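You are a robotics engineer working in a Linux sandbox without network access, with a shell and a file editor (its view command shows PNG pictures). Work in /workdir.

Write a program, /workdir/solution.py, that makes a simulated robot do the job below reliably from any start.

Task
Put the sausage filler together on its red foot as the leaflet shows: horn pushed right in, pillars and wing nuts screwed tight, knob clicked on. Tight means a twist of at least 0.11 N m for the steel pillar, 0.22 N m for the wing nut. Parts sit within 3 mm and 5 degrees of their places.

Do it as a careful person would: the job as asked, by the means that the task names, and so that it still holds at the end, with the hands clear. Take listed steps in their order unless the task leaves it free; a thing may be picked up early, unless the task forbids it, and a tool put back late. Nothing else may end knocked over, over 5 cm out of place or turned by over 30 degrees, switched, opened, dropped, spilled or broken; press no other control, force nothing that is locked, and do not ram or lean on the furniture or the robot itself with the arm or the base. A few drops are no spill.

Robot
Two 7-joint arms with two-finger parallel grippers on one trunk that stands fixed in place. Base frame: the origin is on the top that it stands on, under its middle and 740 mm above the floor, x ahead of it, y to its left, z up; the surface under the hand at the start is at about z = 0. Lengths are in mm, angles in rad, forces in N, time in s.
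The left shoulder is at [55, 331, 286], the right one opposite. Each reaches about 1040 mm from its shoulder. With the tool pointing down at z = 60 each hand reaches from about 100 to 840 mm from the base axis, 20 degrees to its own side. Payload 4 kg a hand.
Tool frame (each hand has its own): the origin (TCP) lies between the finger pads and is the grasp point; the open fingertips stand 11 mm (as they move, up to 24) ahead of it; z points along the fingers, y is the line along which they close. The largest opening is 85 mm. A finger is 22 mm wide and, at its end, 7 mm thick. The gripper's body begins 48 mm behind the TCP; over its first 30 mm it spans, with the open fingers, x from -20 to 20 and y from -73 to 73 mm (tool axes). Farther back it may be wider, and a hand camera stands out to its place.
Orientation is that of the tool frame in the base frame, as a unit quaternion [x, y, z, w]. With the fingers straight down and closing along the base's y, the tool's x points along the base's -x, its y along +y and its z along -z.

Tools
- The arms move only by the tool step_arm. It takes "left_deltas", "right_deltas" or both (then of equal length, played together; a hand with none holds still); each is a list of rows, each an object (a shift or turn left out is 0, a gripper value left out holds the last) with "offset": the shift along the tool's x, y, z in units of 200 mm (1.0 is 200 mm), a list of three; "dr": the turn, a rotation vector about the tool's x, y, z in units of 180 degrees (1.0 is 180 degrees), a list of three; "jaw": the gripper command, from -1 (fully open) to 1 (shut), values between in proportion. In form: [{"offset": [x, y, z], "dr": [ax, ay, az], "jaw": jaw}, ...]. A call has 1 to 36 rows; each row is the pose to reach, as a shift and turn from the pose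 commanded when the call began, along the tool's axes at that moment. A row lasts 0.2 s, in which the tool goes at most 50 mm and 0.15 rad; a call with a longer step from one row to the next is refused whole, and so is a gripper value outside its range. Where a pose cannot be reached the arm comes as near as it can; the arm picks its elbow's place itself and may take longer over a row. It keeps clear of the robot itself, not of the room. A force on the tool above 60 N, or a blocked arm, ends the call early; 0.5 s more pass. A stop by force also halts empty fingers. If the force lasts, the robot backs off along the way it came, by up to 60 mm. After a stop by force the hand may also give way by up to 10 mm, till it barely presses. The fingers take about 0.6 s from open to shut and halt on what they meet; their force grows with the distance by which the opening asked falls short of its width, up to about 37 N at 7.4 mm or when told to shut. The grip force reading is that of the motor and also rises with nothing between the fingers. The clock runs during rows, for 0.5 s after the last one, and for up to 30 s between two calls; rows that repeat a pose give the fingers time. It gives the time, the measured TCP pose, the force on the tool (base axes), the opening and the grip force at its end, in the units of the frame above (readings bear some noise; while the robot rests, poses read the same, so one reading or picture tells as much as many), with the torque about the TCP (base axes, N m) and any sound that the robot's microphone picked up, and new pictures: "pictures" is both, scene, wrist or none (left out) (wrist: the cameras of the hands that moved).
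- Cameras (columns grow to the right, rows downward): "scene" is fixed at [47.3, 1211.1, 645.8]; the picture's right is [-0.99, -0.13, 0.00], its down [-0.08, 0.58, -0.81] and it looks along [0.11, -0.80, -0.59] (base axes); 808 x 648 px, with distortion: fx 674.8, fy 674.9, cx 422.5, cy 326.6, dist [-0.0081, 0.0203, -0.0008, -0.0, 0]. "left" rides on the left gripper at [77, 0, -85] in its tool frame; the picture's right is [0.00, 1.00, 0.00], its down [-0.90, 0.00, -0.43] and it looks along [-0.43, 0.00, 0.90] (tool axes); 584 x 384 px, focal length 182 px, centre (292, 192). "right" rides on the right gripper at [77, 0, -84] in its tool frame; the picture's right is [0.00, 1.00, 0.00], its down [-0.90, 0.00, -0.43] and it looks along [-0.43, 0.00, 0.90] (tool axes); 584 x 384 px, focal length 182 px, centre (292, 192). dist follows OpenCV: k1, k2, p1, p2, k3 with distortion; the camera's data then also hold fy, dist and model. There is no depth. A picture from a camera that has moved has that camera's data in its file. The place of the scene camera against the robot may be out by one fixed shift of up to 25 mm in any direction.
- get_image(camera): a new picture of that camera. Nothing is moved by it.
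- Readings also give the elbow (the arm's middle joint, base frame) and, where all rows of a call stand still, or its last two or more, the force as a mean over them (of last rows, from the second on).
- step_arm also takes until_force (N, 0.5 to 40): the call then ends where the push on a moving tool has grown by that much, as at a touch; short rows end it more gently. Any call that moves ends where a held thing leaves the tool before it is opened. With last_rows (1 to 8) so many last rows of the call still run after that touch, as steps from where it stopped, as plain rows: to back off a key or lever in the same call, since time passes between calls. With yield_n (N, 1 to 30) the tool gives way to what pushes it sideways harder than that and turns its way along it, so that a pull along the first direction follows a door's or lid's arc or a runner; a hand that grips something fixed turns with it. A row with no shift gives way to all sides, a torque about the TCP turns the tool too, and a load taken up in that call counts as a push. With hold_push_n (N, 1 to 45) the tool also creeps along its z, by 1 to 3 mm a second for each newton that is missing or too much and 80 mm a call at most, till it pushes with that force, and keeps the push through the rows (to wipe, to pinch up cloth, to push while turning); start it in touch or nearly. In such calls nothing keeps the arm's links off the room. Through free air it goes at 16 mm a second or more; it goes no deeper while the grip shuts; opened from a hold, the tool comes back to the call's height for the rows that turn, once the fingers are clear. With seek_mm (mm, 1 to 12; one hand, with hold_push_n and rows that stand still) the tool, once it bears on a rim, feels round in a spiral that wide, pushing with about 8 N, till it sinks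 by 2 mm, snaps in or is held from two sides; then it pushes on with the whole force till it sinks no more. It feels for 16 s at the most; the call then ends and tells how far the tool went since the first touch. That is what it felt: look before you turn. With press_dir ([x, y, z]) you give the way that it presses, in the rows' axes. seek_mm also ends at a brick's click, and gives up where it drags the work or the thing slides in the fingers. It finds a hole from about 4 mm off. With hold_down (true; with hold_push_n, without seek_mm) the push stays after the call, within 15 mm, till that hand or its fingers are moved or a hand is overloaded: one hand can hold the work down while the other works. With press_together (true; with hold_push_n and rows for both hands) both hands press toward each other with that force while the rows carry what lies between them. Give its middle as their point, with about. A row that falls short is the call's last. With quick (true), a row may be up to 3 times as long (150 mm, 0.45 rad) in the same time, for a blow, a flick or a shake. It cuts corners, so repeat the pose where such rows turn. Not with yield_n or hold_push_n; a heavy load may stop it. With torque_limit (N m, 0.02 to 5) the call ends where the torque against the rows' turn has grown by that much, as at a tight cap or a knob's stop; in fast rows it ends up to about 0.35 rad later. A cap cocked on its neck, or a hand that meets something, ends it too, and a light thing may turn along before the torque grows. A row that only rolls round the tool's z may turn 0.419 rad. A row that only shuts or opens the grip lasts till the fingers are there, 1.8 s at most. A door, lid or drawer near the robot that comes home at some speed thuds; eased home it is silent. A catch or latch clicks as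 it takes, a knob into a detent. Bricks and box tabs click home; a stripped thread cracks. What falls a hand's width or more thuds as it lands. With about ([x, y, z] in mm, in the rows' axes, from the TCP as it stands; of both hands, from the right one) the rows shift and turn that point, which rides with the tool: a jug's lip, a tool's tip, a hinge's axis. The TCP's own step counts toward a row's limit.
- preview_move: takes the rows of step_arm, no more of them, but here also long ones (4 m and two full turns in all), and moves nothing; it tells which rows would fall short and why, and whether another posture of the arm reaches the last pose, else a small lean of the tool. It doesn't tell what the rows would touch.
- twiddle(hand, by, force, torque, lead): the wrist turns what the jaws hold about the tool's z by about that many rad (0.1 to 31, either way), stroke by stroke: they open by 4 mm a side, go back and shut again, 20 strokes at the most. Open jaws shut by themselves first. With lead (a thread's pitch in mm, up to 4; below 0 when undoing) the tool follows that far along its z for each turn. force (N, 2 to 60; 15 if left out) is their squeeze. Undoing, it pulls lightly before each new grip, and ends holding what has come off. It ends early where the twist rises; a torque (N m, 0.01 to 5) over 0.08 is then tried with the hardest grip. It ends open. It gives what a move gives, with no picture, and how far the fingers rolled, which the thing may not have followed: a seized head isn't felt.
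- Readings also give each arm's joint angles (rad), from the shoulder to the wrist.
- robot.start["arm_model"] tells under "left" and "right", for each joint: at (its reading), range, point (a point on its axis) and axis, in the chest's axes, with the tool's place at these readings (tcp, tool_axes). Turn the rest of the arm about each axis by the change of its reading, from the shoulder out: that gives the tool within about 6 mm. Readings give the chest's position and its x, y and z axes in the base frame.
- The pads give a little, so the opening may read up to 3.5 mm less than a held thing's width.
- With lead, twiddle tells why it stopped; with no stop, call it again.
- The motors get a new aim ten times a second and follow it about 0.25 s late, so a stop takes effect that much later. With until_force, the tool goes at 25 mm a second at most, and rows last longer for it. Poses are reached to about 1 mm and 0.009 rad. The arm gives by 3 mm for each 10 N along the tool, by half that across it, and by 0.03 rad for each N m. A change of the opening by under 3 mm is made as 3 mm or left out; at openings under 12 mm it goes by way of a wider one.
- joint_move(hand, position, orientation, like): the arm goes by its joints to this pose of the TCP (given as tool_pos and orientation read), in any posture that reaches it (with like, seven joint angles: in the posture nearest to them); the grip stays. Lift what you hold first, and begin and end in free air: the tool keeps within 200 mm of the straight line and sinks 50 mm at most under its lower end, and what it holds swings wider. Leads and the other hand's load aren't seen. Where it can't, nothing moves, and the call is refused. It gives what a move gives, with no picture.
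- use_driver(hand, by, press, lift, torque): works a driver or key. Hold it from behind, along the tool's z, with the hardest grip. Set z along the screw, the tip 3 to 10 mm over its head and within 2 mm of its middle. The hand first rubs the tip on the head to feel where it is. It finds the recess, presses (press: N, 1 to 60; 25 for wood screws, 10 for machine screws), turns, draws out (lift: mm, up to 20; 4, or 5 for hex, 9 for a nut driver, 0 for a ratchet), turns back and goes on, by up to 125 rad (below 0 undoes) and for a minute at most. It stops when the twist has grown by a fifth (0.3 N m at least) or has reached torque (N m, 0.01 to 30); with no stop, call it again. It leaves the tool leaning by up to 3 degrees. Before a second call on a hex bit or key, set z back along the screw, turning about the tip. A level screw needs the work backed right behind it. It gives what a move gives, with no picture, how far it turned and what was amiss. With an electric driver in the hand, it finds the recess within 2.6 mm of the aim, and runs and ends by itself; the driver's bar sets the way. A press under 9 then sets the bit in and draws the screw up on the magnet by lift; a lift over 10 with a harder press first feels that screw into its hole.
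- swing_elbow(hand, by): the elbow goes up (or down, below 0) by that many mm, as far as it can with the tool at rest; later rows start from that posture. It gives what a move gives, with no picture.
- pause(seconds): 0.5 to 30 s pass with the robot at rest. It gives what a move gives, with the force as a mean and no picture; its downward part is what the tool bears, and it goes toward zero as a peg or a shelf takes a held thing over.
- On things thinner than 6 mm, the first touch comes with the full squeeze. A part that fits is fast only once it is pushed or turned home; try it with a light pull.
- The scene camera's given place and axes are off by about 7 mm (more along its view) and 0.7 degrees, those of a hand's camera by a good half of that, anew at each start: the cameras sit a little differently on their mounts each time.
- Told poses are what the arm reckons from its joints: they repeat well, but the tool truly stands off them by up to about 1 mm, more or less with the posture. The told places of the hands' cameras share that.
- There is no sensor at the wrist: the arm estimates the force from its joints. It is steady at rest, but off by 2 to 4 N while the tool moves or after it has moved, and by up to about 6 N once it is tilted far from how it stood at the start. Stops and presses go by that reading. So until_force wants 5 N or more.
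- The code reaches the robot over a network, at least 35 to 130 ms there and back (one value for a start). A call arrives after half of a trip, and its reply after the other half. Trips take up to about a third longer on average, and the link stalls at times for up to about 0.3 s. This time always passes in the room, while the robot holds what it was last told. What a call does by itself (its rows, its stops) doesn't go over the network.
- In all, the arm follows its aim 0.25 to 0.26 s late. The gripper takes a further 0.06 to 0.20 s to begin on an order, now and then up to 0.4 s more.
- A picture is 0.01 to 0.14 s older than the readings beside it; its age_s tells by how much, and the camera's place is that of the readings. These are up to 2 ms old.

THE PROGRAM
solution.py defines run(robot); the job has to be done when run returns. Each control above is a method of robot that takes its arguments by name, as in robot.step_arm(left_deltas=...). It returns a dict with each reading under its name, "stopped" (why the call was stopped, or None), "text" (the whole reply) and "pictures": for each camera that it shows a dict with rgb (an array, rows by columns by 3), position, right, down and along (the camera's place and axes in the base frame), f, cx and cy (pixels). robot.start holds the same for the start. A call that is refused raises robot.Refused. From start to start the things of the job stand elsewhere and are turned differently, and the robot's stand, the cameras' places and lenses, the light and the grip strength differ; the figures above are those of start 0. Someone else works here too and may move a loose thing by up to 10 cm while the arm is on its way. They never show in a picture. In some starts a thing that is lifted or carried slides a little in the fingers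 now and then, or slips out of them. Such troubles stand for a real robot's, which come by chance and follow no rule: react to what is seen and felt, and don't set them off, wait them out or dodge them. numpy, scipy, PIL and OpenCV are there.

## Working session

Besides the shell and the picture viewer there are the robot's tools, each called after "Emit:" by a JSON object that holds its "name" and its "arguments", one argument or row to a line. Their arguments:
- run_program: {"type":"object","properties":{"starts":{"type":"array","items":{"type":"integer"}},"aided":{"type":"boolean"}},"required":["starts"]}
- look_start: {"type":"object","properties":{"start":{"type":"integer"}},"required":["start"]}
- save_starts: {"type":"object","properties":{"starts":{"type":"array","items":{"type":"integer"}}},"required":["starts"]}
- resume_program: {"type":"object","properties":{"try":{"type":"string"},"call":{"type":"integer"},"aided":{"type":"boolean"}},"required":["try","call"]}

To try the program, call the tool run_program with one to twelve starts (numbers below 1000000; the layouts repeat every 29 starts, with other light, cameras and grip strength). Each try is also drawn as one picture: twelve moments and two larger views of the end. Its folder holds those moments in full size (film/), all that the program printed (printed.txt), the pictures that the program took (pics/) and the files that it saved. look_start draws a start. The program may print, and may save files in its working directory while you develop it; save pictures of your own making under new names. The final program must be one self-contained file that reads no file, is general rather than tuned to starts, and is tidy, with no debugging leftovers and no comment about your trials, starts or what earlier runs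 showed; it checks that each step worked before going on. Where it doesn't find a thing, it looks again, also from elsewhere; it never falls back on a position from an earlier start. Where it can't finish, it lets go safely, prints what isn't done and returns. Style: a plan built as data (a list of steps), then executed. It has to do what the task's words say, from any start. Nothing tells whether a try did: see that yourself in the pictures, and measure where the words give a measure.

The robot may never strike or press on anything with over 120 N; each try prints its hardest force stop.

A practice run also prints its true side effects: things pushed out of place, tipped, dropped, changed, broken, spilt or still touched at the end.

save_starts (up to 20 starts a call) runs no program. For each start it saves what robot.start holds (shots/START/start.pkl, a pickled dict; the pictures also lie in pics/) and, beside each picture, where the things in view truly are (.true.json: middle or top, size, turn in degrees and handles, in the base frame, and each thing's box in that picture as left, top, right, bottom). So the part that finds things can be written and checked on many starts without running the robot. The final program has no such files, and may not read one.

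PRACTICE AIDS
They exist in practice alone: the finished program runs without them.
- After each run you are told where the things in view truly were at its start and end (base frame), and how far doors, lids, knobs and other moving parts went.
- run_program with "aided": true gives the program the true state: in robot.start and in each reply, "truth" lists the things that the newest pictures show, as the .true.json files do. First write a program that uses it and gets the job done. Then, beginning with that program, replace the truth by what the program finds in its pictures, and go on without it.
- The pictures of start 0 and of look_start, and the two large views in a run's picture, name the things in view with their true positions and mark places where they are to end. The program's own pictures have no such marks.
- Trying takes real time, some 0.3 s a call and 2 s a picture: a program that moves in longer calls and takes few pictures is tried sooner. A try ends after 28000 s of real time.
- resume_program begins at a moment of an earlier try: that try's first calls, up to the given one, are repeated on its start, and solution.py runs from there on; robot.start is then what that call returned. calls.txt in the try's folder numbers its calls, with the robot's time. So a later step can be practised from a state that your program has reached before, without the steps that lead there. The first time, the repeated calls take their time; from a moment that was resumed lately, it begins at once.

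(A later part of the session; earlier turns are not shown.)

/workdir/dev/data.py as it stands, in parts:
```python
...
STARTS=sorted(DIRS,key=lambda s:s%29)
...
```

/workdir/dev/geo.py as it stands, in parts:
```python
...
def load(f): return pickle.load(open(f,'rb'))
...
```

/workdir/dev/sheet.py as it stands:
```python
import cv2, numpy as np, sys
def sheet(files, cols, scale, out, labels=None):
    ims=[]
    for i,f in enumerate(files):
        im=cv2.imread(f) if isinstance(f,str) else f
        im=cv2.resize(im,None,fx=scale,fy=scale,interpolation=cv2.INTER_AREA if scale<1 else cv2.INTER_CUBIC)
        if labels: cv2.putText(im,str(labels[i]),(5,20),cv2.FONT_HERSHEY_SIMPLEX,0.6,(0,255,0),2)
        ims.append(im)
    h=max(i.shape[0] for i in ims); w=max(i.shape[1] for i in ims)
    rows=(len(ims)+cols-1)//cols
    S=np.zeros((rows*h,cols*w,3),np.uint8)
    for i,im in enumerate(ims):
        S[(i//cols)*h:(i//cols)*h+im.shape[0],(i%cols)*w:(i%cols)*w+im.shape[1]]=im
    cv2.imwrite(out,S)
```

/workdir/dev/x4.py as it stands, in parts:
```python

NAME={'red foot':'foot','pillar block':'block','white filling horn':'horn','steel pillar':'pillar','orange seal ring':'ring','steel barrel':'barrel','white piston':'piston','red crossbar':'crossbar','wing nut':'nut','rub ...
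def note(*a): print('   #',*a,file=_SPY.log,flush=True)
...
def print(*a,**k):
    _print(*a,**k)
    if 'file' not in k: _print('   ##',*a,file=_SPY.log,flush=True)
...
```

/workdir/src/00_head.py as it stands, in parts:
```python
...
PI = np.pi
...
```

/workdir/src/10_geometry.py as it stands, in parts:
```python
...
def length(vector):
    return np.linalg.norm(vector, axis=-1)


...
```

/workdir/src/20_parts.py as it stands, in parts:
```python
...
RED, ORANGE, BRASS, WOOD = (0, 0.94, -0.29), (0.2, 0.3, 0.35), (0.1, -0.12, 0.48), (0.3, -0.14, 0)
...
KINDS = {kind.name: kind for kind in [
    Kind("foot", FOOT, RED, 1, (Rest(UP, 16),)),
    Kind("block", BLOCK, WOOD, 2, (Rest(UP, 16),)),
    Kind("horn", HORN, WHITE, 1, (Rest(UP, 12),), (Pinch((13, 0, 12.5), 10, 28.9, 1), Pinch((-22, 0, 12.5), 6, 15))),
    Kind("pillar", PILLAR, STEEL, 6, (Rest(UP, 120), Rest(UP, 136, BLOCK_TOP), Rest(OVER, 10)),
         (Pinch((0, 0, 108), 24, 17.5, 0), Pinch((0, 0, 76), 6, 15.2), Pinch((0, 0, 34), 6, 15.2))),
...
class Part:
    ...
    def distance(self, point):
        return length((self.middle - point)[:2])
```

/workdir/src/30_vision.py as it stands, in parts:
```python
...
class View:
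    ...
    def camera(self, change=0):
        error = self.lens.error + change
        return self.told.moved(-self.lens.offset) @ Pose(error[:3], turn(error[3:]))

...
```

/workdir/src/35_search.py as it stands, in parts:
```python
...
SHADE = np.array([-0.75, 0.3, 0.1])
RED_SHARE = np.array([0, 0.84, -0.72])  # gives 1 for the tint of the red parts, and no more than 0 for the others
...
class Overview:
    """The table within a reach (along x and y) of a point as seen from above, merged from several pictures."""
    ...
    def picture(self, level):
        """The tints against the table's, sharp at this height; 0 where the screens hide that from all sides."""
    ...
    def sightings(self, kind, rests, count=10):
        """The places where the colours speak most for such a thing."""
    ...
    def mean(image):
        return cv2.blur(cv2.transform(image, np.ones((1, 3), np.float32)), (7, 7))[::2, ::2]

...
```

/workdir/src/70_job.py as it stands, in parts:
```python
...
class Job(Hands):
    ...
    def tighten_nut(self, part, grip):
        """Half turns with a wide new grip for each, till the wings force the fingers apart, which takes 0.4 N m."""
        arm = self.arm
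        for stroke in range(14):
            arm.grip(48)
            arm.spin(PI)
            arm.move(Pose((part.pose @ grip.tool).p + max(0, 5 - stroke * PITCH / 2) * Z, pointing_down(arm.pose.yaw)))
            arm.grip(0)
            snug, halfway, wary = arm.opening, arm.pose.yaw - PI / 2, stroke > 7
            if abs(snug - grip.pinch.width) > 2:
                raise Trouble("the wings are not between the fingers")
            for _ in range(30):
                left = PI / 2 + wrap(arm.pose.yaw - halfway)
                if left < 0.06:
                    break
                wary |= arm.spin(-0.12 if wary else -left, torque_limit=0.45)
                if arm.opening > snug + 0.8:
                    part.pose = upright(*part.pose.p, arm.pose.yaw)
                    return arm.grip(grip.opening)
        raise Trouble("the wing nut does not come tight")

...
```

```bash
cd /workdir/dev && cat > k3.py <<'E'
from lib import *
cases=pickle.load(open('out/k2_0.pkl','rb'))+pickle.load(open('out/k2_1.pkl','rb'))
half=int(sys.argv[1])
def red(p,kind): return p-np.maximum(p@RED_SHARE,0)[...,None]*RED if kind.tint is not RED else p
def hull(w,pw=4):
    def f(p,kind):
        p=red(p,kind)
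        pal=np.float32([a*np.array(kind.tint)+b*SHADE for a in (0,0.5,1,1.5) for b in (0,0.5,1,1.5)])
        d=np.min([length(p-c) for c in pal],0)
        return p*np.exp(-(d/w)**pw)[...,None]
    return f
def cap(m):
    def f(p,kind):
        p=red(p,kind); return p/np.maximum(length(p)/(m*length(np.array(kind.tint))),1)[...,None]
    return f
VAR={'red':red,'h.6':hull(0.6),'h.45':hull(0.45),'cap1.5':cap(1.5)}
class O(Overview):
    def __init__(s,c,f,kind): s.xs,s.ys,s.pieces=c['xs'],c['ys'],[]; s.picture=lambda level:f(c['pics'][level].copy(),kind)
for c in cases[half::2]:
    kind=KINDS[c['kind']]; t=np.radians(c['tilt'] or 0)
    if c['kind'] in('ring','buffer','barrel','crossbar','horn'): t=min(t,PI-t)
    rest=min(kind.rests,key=lambda r:abs(length(r.tilt)-t)+r.floor/100)
    row=[]
    for n,f in VAR.items():
        S=list(O(c,f,kind).sightings(kind,[rest],count=40))
        r=[i for i,s in enumerate(S) if s.part.distance(c['c'])<(25 if c['kind'] in('pillar','piston','barrel') else 10)]
        gh=next((s.rating for i,s in enumerate(S) if s.part.distance(c['c'])>40),0)
        row.append(f"{r[0]:2d} {S[r[0]].rating:.2f}/{gh:.2f}" if r else f"-- ..../{gh:.2f}")
    print(f"{c['kind']:8s} {c['run']:8s} {c['im']:4d} z{c['c'][2]:3.0f} t{c['tilt']:4} | "+' | '.join(row),flush=True)
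E
(python3 k3.py 0 > out/k3a.txt & python3 k3.py 1 > out/k3b.txt; wait); cat out/k3a.txt out/k3b.txt | sort
```

```text
barrel   049:66    343 z 29 t  90 |  1 0.59/0.59 |  2 0.59/0.59 |  0 0.58/0.58 |  1 0.59/0.59
barrel   049:70    492 z 29 t  90 |  0 0.79/0.57 |  0 0.79/0.56 |  0 0.79/0.55 |  0 0.79/0.57
barrel   062:104   279 z 45 t   0 |  0 0.77/0.26 |  0 0.76/0.26 |  0 0.74/0.27 |  0 0.77/0.26
barrel   066:144   277 z 45 t   0 |  0 0.79/0.32 |  0 0.78/0.32 |  0 0.77/0.32 |  0 0.79/0.32
barrel   067:141   457 z 45 t   0 |  0 0.75/0.23 |  0 0.75/0.23 |  0 0.73/0.23 |  0 0.75/0.23
buffer   046:88    745 z  7 t   0 |  0 0.78/0.59 |  0 0.78/0.64 |  0 0.78/0.67 |  0 0.78/0.59
buffer   049:66   1203 z 12 t  90 |  0 0.82/0.52 |  0 0.82/0.53 |  0 0.81/0.54 |  0 0.82/0.52
buffer   051:89    537 z  7 t   0 |  0 0.77/0.54 |  0 0.77/0.46 |  0 0.75/0.46 |  0 0.77/0.54
buffer   052:94    611 z  7 t   0 |  0 0.77/0.44 |  0 0.77/0.46 |  0 0.77/0.46 |  0 0.77/0.44
buffer   062:101   613 z  7 t   0 |  0 0.78/0.54 |  0 0.77/0.55 |  0 0.76/0.55 |  0 0.78/0.54
buffer   066:126   737 z  7 t   0 |  0 0.78/0.42 |  0 0.78/0.46 |  0 0.77/0.47 |  0 0.79/0.42
buffer   067:141   856 z  7 t   0 |  0 0.77/0.50 |  0 0.77/0.51 |  0 0.76/0.52 |  0 0.77/0.50
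buffer   067:150  1139 z 14 t 142 |  0 0.70/0.49 |  0 0.74/0.53 |  0 0.79/0.55 |  0 0.70/0.49
buffer   074:321   709 z 12 t  90 |  0 0.82/0.58 |  0 0.82/0.59 |  0 0.82/0.60 |  0 0.82/0.58
buffer   074:321   753 z  7 t 180 |  0 0.84/0.51 |  0 0.84/0.51 |  0 0.84/0.51 |  0 0.84/0.51
crossbar 049:66    915 z 14 t  90 |  0 0.69/0.45 |  0 0.70/0.46 |  0 0.70/0.46 |  0 0.69/0.46
crossbar 049:66    993 z 14 t  90 |  0 0.69/0.45 |  0 0.70/0.45 |  0 0.70/0.45 |  0 0.69/0.45
crossbar 049:66   1014 z 14 t  90 |  0 0.69/0.45 |  0 0.70/0.46 |  0 0.70/0.46 |  0 0.69/0.45
crossbar 052:131   358 z  7 t   0 |  0 0.82/0.43 |  0 0.81/0.44 |  0 0.81/0.44 |  0 0.82/0.43
crossbar 052:94    285 z  7 t   0 |  0 0.80/0.56 |  0 0.79/0.58 |  0 0.78/0.60 |  0 0.80/0.56
crossbar 067:141   567 z 14 t 175 |  0 0.72/0.48 |  0 0.74/0.49 |  0 0.73/0.49 |  0 0.72/0.49
crossbar 074:321   180 z  7 t 180 |  0 0.73/0.40 |  0 0.73/0.41 |  0 0.73/0.41 |  0 0.73/0.40
horn     065:115   120 z 13 t  90 |  0 0.89/0.45 |  0 0.89/0.45 |  0 0.88/0.45 |  0 0.89/0.45
horn     065:115   138 z 13 t  90 |  0 0.74/0.53 |  0 0.74/0.53 |  0 0.74/0.52 |  0 0.74/0.53
horn     065:115   382 z 15 t  86 |  0 0.86/0.66 |  0 0.86/0.67 |  0 0.87/0.67 |  0 0.86/0.66
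horn     067:141   116 z 13 t  90 |  0 0.84/0.61 |  0 0.84/0.61 |  0 0.84/0.61 |  0 0.84/0.61
horn     067:150   118 z 13 t  90 |  0 0.87/0.55 |  0 0.87/0.55 |  0 0.87/0.55 |  0 0.87/0.55
knob     052:93    693 z 18 t  68 |  0 0.64/0.45 |  0 0.64/0.44 |  0 0.65/0.47 |  0 0.64/0.41
knob     052:93    970 z 17 t   0 |  0 0.71/0.43 |  0 0.71/0.41 |  0 0.72/0.41 |  0 0.72/0.41
knob     064:112   584 z 17 t 180 |  0 0.43/0.41 |  0 0.46/0.41 |  0 0.48/0.41 |  0 0.45/0.41
knob     067:141   918 z 17 t 180 |  0 0.58/0.39 |  0 0.58/0.39 |  0 0.59/0.39 |  0 0.58/0.39
knob     067:150  1165 z 17 t 180 |  8 0.32/0.40 |  8 0.32/0.41 |  8 0.32/0.40 |  7 0.32/0.40
knob     074:321   802 z 18 t  68 | -- ..../0.44 | -- ..../0.44 | -- ..../0.45 | -- ..../0.44
nut      049:66   1091 z  8 t  90 |  0 0.69/0.41 |  0 0.69/0.33 |  0 0.69/0.33 |  0 0.68/0.40
nut      049:66   1122 z  8 t  90 |  0 0.72/0.51 |  0 0.72/0.51 |  0 0.72/0.51 |  0 0.71/0.51
nut      049:66   1143 z  8 t 125 |  0 0.70/0.50 |  0 0.69/0.50 |  0 0.69/0.50 |  0 0.69/0.50
nut      052:94    339 z 11 t   0 |  0 0.70/0.46 |  0 0.70/0.41 |  0 0.69/0.44 |  0 0.70/0.46
nut      053:96    419 z 11 t   0 |  0 0.78/0.75 |  0 0.78/0.75 |  0 0.77/0.75 |  0 0.75/0.74
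nut      063:106   431 z  8 t 125 |  0 0.64/0.34 |  0 0.65/0.31 |  0 0.65/0.30 |  0 0.65/0.34
nut      063:106   455 z  8 t 125 |  0 0.66/0.29 |  0 0.66/0.31 |  0 0.65/0.33 |  0 0.64/0.29
nut      066:147   678 z 11 t   0 |  0 0.78/0.67 |  0 0.78/0.67 |  0 0.78/0.67 |  0 0.78/0.67
nut      067:141   792 z 11 t   0 |  0 0.81/0.41 |  0 0.81/0.43 |  0 0.81/0.47 |  0 0.79/0.41
nut      067:150  1012 z  8 t  90 |  0 0.66/0.46 |  0 0.71/0.46 |  0 0.74/0.45 |  0 0.66/0.45
nut      067:150  1021 z  8 t  90 |  0 0.65/0.46 |  0 0.71/0.46 |  0 0.73/0.46 |  0 0.65/0.46
nut      074:321   231 z 11 t   0 |  0 0.79/0.66 |  0 0.80/0.66 |  0 0.79/0.66 |  0 0.79/0.64
nut      074:321   258 z  8 t  90 |  0 0.80/0.37 |  0 0.80/0.33 |  0 0.80/0.33 |  0 0.80/0.36
nut      074:321   305 z  8 t  90 |  1 0.76/0.78 |  1 0.76/0.78 |  1 0.75/0.78 |  1 0.76/0.78
nut      074:321   351 z  8 t 125 |  1 0.71/0.77 |  1 0.71/0.77 |  1 0.71/0.77 |  1 0.71/0.77
nut      074:321   413 z  8 t 125 |  0 0.76/0.36 |  0 0.76/0.33 |  0 0.76/0.34 |  0 0.76/0.38
nut      074:321   435 z  8 t 125 |  0 0.76/0.31 |  0 0.76/0.31 |  0 0.76/0.31 |  0 0.76/0.31
nut      074:321   462 z  8 t 125 |  0 0.76/0.32 |  0 0.76/0.32 |  0 0.76/0.31 |  0 0.76/0.32
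nut      074:321   483 z  8 t 125 |  0 0.77/0.31 |  0 0.77/0.31 |  0 0.77/0.30 |  0 0.77/0.31
nut      074:321   524 z  8 t 125 |  0 0.77/0.32 |  0 0.77/0.32 |  0 0.77/0.30 |  0 0.77/0.32
nut      074:321   545 z  8 t 125 |  0 0.76/0.32 |  0 0.76/0.32 |  0 0.76/0.32 |  0 0.76/0.32
nut      074:321   574 z 11 t   0 |  0 0.65/0.53 |  0 0.66/0.45 |  0 0.66/0.45 |  0 0.65/0.52
nut      074:321   603 z 11 t   0 |  0 0.61/0.52 |  0 0.61/0.41 |  0 0.61/0.41 |  0 0.60/0.53
nut      074:321   644 z 11 t   0 |  0 0.65/0.42 |  0 0.65/0.44 |  0 0.65/0.44 |  0 0.64/0.42
pillar   044:71    175 z  9 t  90 |  0 0.82/0.45 |  0 0.82/0.44 |  0 0.83/0.44 |  0 0.82/0.45
pillar   044:72    176 z  9 t  90 |  1 0.75/0.58 |  1 0.76/0.58 |  1 0.77/0.58 |  1 0.75/0.58
pillar   044:72    214 z  9 t  90 |  0 0.72/0.45 |  0 0.73/0.46 |  0 0.74/0.46 |  0 0.72/0.45
pillar   046:61    164 z 14 t  86 |  1 0.75/0.51 |  0 0.77/0.49 |  0 0.79/0.48 |  0 0.76/0.51
pillar   046:61    192 z  9 t  91 |  0 0.80/0.53 |  0 0.80/0.52 |  0 0.81/0.51 |  0 0.80/0.53
pillar   046:61    221 z 72 t   0 |  0 0.78/0.72 |  0 0.78/0.72 |  0 0.79/0.72 |  0 0.78/0.72
pillar   049:70    244 z  9 t  90 |  0 0.83/0.48 |  0 0.83/0.48 |  0 0.84/0.49 |  0 0.83/0.48
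pillar   065:115   435 z 23 t  92 |  0 0.65/0.47 |  0 0.64/0.47 |  0 0.60/0.43 |  0 0.65/0.47
pillar   065:115   533 z 15 t  85 |  0 0.85/0.48 |  0 0.84/0.48 |  0 0.84/0.48 |  0 0.85/0.48
pillar   065:115   579 z  9 t  90 |  1 0.49/0.50 |  1 0.48/0.50 |  1 0.45/0.47 |  1 0.49/0.50
pillar   065:115   597 z  9 t  90 |  0 0.83/0.47 |  0 0.83/0.47 |  0 0.81/0.46 |  0 0.83/0.47
pillar   067:141   174 z  9 t  90 |  0 0.77/0.49 |  0 0.77/0.50 |  0 0.77/0.51 |  0 0.77/0.49
pillar   067:141   244 z  9 t  90 |  0 0.85/0.48 |  0 0.85/0.48 |  0 0.85/0.49 |  0 0.85/0.48
pillar   067:141   284 z  9 t  90 |  0 0.84/0.44 |  0 0.84/0.44 |  0 0.84/0.45 |  0 0.84/0.44
pillar   067:150   170 z  9 t  91 |  0 0.86/0.48 |  0 0.86/0.48 |  0 0.86/0.48 |  0 0.86/0.48
pillar   068:150   787 z  9 t  91 |  0 0.84/0.56 |  0 0.84/0.55 |  0 0.84/0.54 |  0 0.84/0.56
pillar   069:150    48 z  9 t  91 |  0 0.85/0.56 |  0 0.85/0.54 |  0 0.85/0.52 |  0 0.85/0.56
piston   052:93    335 z 66 t   0 |  0 0.86/0.45 |  0 0.86/0.45 |  0 0.85/0.44 |  0 0.86/0.45
piston   067:141   511 z 66 t   0 |  0 0.83/0.56 |  0 0.83/0.56 |  0 0.83/0.56 |  0 0.83/0.56
piston   067:150   950 z 66 t   0 |  0 0.84/0.47 |  0 0.84/0.47 |  0 0.84/0.46 |  0 0.84/0.47
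ring     046:61    317 z 70 t  13 | -- ..../0.21 | -- ..../0.19 | -- ..../0.19 | -- ..../0.22
ring     046:62    277 z 68 t  13 | -- ..../0.22 | -- ..../0.22 | -- ..../0.22 | -- ..../0.22
ring     049:66    286 z  4 t   0 |  0 0.39/0.18 |  0 0.39/0.21 |  0 0.39/0.20 |  0 0.39/0.18
ring     049:70    455 z 20 t  35 |  0 0.35/0.21 |  0 0.38/0.21 |  0 0.40/0.22 |  0 0.35/0.21
ring     051:102   253 z 41 t 111 | -- ..../0.20 | -- ..../0.21 | -- ..../0.21 | -- ..../0.20
ring     051:103   279 z  4 t 180 |  0 0.59/0.21 |  0 0.60/0.21 |  0 0.61/0.21 |  0 0.59/0.21
ring     052:93    231 z  4 t   0 |  0 0.41/0.22 |  0 0.54/0.23 |  0 0.56/0.23 |  0 0.43/0.23
ring     053:95    301 z 70 t  14 | 24 0.14/0.21 | 15 0.14/0.21 | 12 0.14/0.20 | 23 0.14/0.21
ring     053:96    286 z 70 t  15 | -- ..../0.22 | -- ..../0.20 | -- ..../0.19 | -- ..../0.23
ring     061:97    240 z 13 t 162 |  0 0.25/0.19 |  0 0.26/0.21 |  0 0.26/0.18 |  0 0.25/0.19
ring     065:115   771 z 59 t   0 | 30 0.12/0.19 | 22 0.11/0.20 | 21 0.11/0.20 | 28 0.12/0.19
ring     067:141   384 z  4 t   0 |  0 0.51/0.21 |  0 0.59/0.21 |  0 0.59/0.20 |  0 0.53/0.22
ring     067:150   353 z  4 t   0 |  0 0.53/0.22 |  0 0.60/0.22 |  0 0.62/0.22 |  0 0.54/0.22
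ring     067:150   382 z  4 t   0 |  0 0.41/0.21 |  0 0.41/0.18 |  0 0.41/0.18 |  0 0.41/0.21
ring     074:321    11 z 12 t 164 |  0 0.48/0.19 |  0 0.49/0.18 |  0 0.49/0.18 |  0 0.48/0.20
ring     074:321    53 z 13 t  19 |  0 0.37/0.20 |  0 0.38/0.20 |  0 0.38/0.19 |  0 0.37/0.21
```

```bash
cd /workdir/dev && cat > k4.py <<'E'
from lib import *
cases=[c for c in pickle.load(open('out/k2_0.pkl','rb'))+pickle.load(open('out/k2_1.pkl','rb')) if c['kind']=='knob']
ims=[]
for c in cases:
    p=c['pics'][20]; d=np.hypot(c['xs']-c['c'][0],c['ys']-c['c'][1]); i,j=np.unravel_index(d.argmin(),d.shape)
    print(c['run'],c['tilt'],[p[(d>=a)&(d<b)].mean(0).round(2).tolist() for a,b in ((0,8),(8,15),(15,20),(22,28),(30,40))], 'table sd',np.median(np.abs(p),axis=(0,1)).round(3)*1.5)
    q=p[i-30:i+31,j-30:j+31]
    ims.append(np.vstack([cv2.resize(np.clip(128+g*q[...,k],0,255).astype(np.uint8),None,fx=4,fy=4,interpolation=0) for k,g in enumerate((200,400,400))]))
cv2.imwrite('out/k4.png',np.hstack(ims))
E
python3 k4.py; grep -n "tints" ../src/30_vision.py
```

```text
064:112 180 [[-0.25999999046325684, 0.15000000596046448, -0.009999999776482582], [0.05999999865889549, 0.029999999329447746, 0.1599999964237213], [0.029999999329447746, 0.019999999552965164, 0.15000000596046448], [-0.3400000035762787, 0.25999999046325684, 0.09000000357627869], [-0.1599999964237213, 0.18000000715255737, -0.019999999552965164]] table sd [0.11 0.04 0.06]
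052:93 68 [[0.18000000715255737, -0.05000000074505806, 0.14000000059604645], [0.14000000059604645, -0.029999999329447746, 0.14000000059604645], [0.029999999329447746, 0.009999999776482582, 0.15000000596046448], [-0.15000000596046448, 0.03999999910593033, 0.10999999940395355], [-0.05999999865889549, 0.009999999776482582, 0.019999999552965164]] table sd [0.16 0.06 0.08]
052:93 0 [[0.20000000298023224, -0.07000000029802322, 0.10999999940395355], [0.23000000417232513, -0.10000000149011612, 0.10999999940395355], [0.1599999964237213, -0.07000000029802322, 0.12999999523162842], [-0.12999999523162842, 0.029999999329447746, 0.14000000059604645], [-0.05999999865889549, 0.009999999776482582, 0.05000000074505806]] table sd [0.17 0.08 0.06]
067:141 180 [[-0.03999999910593033, 0.05999999865889549, 0.009999999776482582], [0.1599999964237213, 0.019999999552965164, 0.15000000596046448], [0.10999999940395355, 0.019999999552965164, 0.14000000059604645], [-0.20000000298023224, 0.07999999821186066, 0.18000000715255737], [-0.10000000149011612, 0.019999999552965164, 0.05999999865889549]] table sd [0.19 0.06 0.08]
067:150 180 [[-0.23000000417232513, 0.09000000357627869, 0.12999999523162842], [0.07000000029802322, -0.05999999865889549, 0.17000000178813934], [0.07999999821186066, -0.05000000074505806, 0.12999999523162842], [-0.11999999731779099, 0.03999999910593033, 0.12999999523162842], [-0.03999999910593033, 0.019999999552965164, 0.05000000074505806]] table sd [0.17 0.08 0.11]
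074:321 68 [[0.11999999731779099, 0.019999999552965164, 0.17000000178813934], [0.12999999523162842, -0.009999999776482582, 0.14000000059604645], [0.07999999821186066, -0.009999999776482582, 0.10999999940395355], [-0.03999999910593033, -0.05999999865889549, -0.0], [0.07999999821186066, -0.15000000596046448, -0.14000000059604645]] table sd [0.15 0.05 0.06]
72:    def tints(self):
```

View /workdir/dev/out/k4.png

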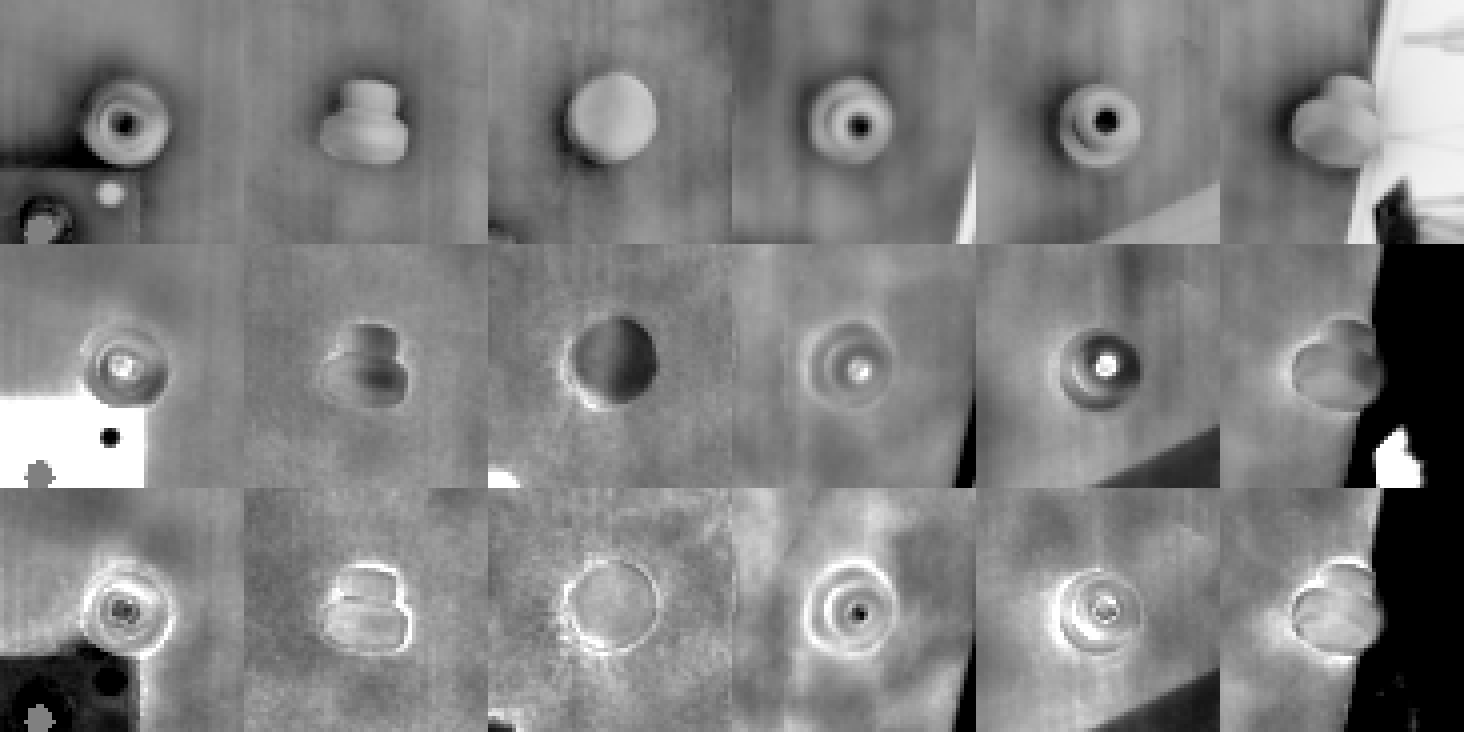

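```bash
cd /workdir/dev && cat > k5.py <<'E'
from lib import *
import dataclasses
exec(open('k3.py').read().split('for c in cases[half')[0].replace('half=int(sys.argv[1])',''))
for c in cases:
  if c['kind']=='knob':
    row=[]
    for tint,f in product([WOOD,(0.25,-0.07,0.12),(0.2,-0.04,0.15)],(red,hull(0.45))):
        kind=dataclasses.replace(KINDS['knob'],tint=tint); t=np.radians(c['tilt'])
        rest=min(kind.rests,key=lambda r:abs(length(r.tilt)-t))
        S=list(O(c,f,kind).sightings(kind,[rest],count=40))
        r=[i for i,s in enumerate(S) if s.part.distance(c['c'])<10]
        gh=next((s.rating for i,s in enumerate(S) if s.part.distance(c['c'])>40),0)
        row.append(f"{r[0]:2d} {S[r[0]].rating:.2f}/{gh:.2f}" if r else f"-- ..../{gh:.2f}")
    print(f"{c['run']:8s} t{c['tilt']:4} | "+' | '.join(row),flush=True)
E
python3 k5.py; cat data.py bench1.py; sed -n 1,200p ../src/10_geometry.py | grep -n -A8 'def hole'; sed -n 66,82p ../src/30_vision.py
```

```text
064:112  t 180 |  0 0.43/0.41 |  0 0.48/0.41 |  0 0.47/0.35 |  0 0.52/0.34 |  0 0.47/0.31 |  0 0.51/0.31
052:93   t  68 |  0 0.64/0.45 |  0 0.65/0.47 |  0 0.71/0.34 |  0 0.71/0.41 |  0 0.71/0.34 |  0 0.71/0.37
052:93   t   0 |  0 0.71/0.43 |  0 0.72/0.41 |  0 0.69/0.36 |  0 0.69/0.37 |  0 0.65/0.32 |  0 0.65/0.35
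067:141  t 180 |  0 0.58/0.39 |  0 0.59/0.39 |  0 0.61/0.34 |  0 0.62/0.35 |  0 0.60/0.31 |  0 0.61/0.35
067:150  t 180 |  8 0.32/0.40 |  8 0.32/0.40 |  0 0.34/0.30 |  0 0.35/0.30 |  0 0.35/0.30 |  0 0.35/0.30
074:321  t  68 | -- ..../0.44 | -- ..../0.45 | -- ..../0.39 |  0 0.51/0.38 | 14 0.23/0.35 |  0 0.51/0.34
from lib import *
DIRS={}
for d in sorted(glob.glob('/workdir/runs/03[0-4]_start*')): DIRS[int(d.split('start')[1])]=d
STARTS=sorted(DIRS,key=lambda s:s%29)
MOUNT=Pose(np.array([77,0,-85.]),Rotation.from_matrix(np.c_[[0,1,0],[-0.902,0,-0.431],[-0.431,0,0.902]]).as_matrix())
def view_of(p,lens,opening=85):
    cam=Pose(np.array(p['position'],float),Rotation.from_matrix(np.c_[p['right'],p['down'],p['along']]).as_matrix())
    return View(p,lens,cam@MOUNT.inverse(),opening)
def load(start):
    lenses={'left':Lens(),'right':Lens()}; views={'left':[],'right':[]}; T={}
    for f in sorted(glob.glob(DIRS[start]+'/r*.pkl')):
        r=pickle.load(open(f,'rb'))
        for side,p in r['pictures'].items(): views[side].append(view_of(p,lenses[side]))
        for t in r['truth']: T[(t['name'],round(t['centre'][0]/8),round(t['centre'][1]/8))]=t
    out=[]
    for t in T.values():
        if not any(t['name']==o['name'] and length(np.subtract(t['centre'],o['centre']))<5 for o in out): out.append(t)
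    return views,out
def ortho(views,z,xs=(-50,700),ys=(-800,1050),step=2.):
    gx,gy=np.meshgrid(np.arange(*xs,step),np.arange(*ys,step),indexing='ij'); G=np.dstack([gx,gy,0*gx+z])
    best=np.full(gx.shape,1e9); im=np.zeros(gx.shape+(3,),np.float32)
    for v in views:
        px=v.project(G); d=length(G[...,:2]-v.camera().p[:2]); ok=(px[...,0]>0)&(px[...,0]<583)&(px[...,1]>0)&((px[...,1]<220)|((px[...,1]<320)&(abs(px[...,0]-292)<60)))&(d<best)
        im[ok]=v.sample(v.image,px)[ok]; best[ok]=d[ok]
    return np.ascontiguousarray(np.clip(im,0,255).astype(np.uint8)[::-1,::-1,::-1])
# offline: find parts + stereo from recorded surveys, cache result
from det2 import *
class Rb: pass
def mkjob(s):
    r=Rb(); r.start=pickle.load(open(DIRS[s]+'/start.pkl','rb')); return Job(r,PLAN)
if __name__=='__main__':
  for s in STARTS[int(sys.argv[1]):int(sys.argv[2])]:
    t0=time.time(); V,T=load(s); vs=V['left']+V['right']; TA=T; T=[t for t in T if t['name'] in NAME]
    job=mkjob(s); b=job.bench
    b.search(Overview(vs,(310,0),(200,760)),[b.foot]); t1=time.time()
    for side in V:
        for t in T:
            if NAME[t['name']] in ('crossbar','piston','ring'):
                k=KINDS[NAME[t['name']]]; p=upright(*t['centre'][:2],0,np.radians(t['yaw'])); n=[v for v in V[side] if abs(v.camera().p[1]-p.p[1])<200]
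                if len(n)>3: fit(k.shape,p,n,np.array([.3,.3,0,0,0,.01]),(3,3,2,1.5),lens=n[0].lens)
    b.confirm(b.foot,vs); t2=time.time()
    b.search(job.kit_overview(vs),b.parts); t3=time.time()
    pts=([relief(v,(a,c)) for sw in V.values() for a,v,c in zip(sw,sw[1:],sw[2:]) if b.foot.distance(v.camera().p)<620]); t4=time.time()
    bad=[]
    for p in b.parts[1:]:
        e=[length((p.middle-t['centre'])*(1,1,p.kind.name!='block')) for t in T if NAME[t['name']]==p.kind.name and not p.lost]
        if p.lost or (e and min(e)>3): bad.append((p.kind.name,None if p.lost else round(float(min(e)),1)))
    print(s,s%29,'foot',b.foot.pose.p[:2],round(b.foot.pose.yaw,2),'bad',bad,'t',np.diff([t0,t1,t2,t3,t4]).round(),len(pts),flush=True)
    pickle.dump(([(p.kind.name,None if p.lost else tuple(p.pose)) for p in b.parts],pts,TA,ortho(vs,10)),open(f'out/bench{s}.pkl','wb'))
125:def hole(radius, height, **options):
126-    return rod(radius, height - 1, height, opaque=False, **options)
127-
128-
129-def box(xs, ys, zs, **options):
130-    outline = [(xs[0], ys[0]), (xs[1], ys[0]), (xs[1], ys[1]), (xs[0], ys[1])]
131-    return Solid(*[np.array([(x, y, z) for x, y in outline], float) for z in zs], **options)
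132-
133-
        mask = np.pad(np.ones(np.subtract(self.image.shape[:2], 2), np.float32), 1)
        for solid in self.fingers.solids:
            paint(mask, self.project(self.tool.apply(np.maximum(solid.corners, (-99, -99, -92)))), 0)
        return mask

    @cached_property
    def tints(self):
        """Lightness, redness and yellowness as logarithms, so that the light only adds to them."""
        return np.log(self.image + 8) @ np.float32([[1 / 6, 1 / 6, 1 / 6], [1, -1, 0], [0, 1, -1]]).T

    def from_level(self, z):
        """The homography from the level plane at this height into the picture."""
        camera = self.camera()
        return np.c_[self.focal * X, self.focal * Y, [*self.centre, 1]] @ camera.R.T @ np.c_[X, Y, z * Z - camera.p]

    def shows(self, points):
        """Which points lie in the picture, and not behind the fingers."""
```

```bash
cd /workdir/dev && cat > k6.py <<'E'
from data import *
import dataclasses
for s in STARTS[int(sys.argv[1])::2]:
    V,T=load(s); vs=V['left']+V['right']; t=[t for t in T if t['name']=='wooden push knob']
    if not t: continue
    c=np.array(t[0]['centre']); fy=np.mean([t['centre'][1] for t in T if t['name'] in('pillar block','steel barrel','white piston','red crossbar','wing nut','orange seal ring')])
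    ov=Overview([v for v in vs if abs(v.camera().p[1]-fy)<620],(280,fy),(300,450)); pic=ov.picture(28); ov.picture=lambda l:pic.copy(); row=[]
    for tint in (WOOD,(0.25,-0.07,0.12)):
        kind=dataclasses.replace(KINDS['knob'],tint=tint); S=list(ov.sightings(kind,kind.rests[:1],count=40))
        r=[i for i,x in enumerate(S) if x.part.distance(c)<10]; gh=next((x.rating for x in S if x.part.distance(c)>40),0)
        row.append(f"{r[0]:2d} {S[r[0]].rating:.2f}/{gh:.2f}" if r else f"-- ..../{gh:.2f}")
    print(s%29,row,flush=True)
E
(python3 k6.py 0 > out/k3a.txt & python3 k6.py 1 > out/k3b.txt; wait); cat out/k3a.txt out/k3b.txt | sort -n
```

```text
0 [' 0 0.75/0.50', ' 0 0.73/0.34']
1 [' 0 0.74/0.52', ' 0 0.69/0.35']
2 [' 0 0.68/0.53', ' 0 0.61/0.36']
3 [' 0 0.77/0.51', ' 0 0.78/0.33']
4 [' 0 0.66/0.48', ' 0 0.61/0.32']
5 [' 0 0.56/0.51', ' 0 0.51/0.34']
6 [' 0 0.55/0.53', ' 0 0.56/0.35']
7 [' 0 0.68/0.54', ' 0 0.65/0.37']
8 [' 0 0.67/0.47', ' 0 0.58/0.32']
9 [' 0 0.76/0.50', ' 0 0.71/0.30']
10 [' 0 0.68/0.51', ' 0 0.71/0.34']
11 [' 0 0.77/0.52', ' 0 0.70/0.33']
12 [' 0 0.71/0.52', ' 0 0.68/0.35']
13 [' 0 0.77/0.50', ' 0 0.76/0.36']
14 [' 0 0.77/0.49', ' 0 0.78/0.36']
15 [' 0 0.71/0.50', ' 0 0.67/0.34']
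16 [' 0 0.56/0.50', ' 0 0.50/0.31']
17 [' 0 0.68/0.53', ' 0 0.67/0.31']
18 [' 0 0.76/0.54', ' 0 0.74/0.36']
19 [' 0 0.73/0.52', ' 0 0.72/0.37']
20 [' 0 0.65/0.49', ' 0 0.60/0.31']
21 [' 0 0.76/0.55', ' 0 0.74/0.41']
22 [' 0 0.77/0.51', ' 0 0.77/0.34']
23 [' 0 0.62/0.50', ' 0 0.58/0.31']
24 [' 0 0.73/0.52', ' 0 0.74/0.30']
25 [' 0 0.75/0.49', ' 0 0.74/0.35']
26 [' 0 0.72/0.50', ' 0 0.68/0.32']
27 [' 0 0.74/0.46', ' 0 0.75/0.32']
```

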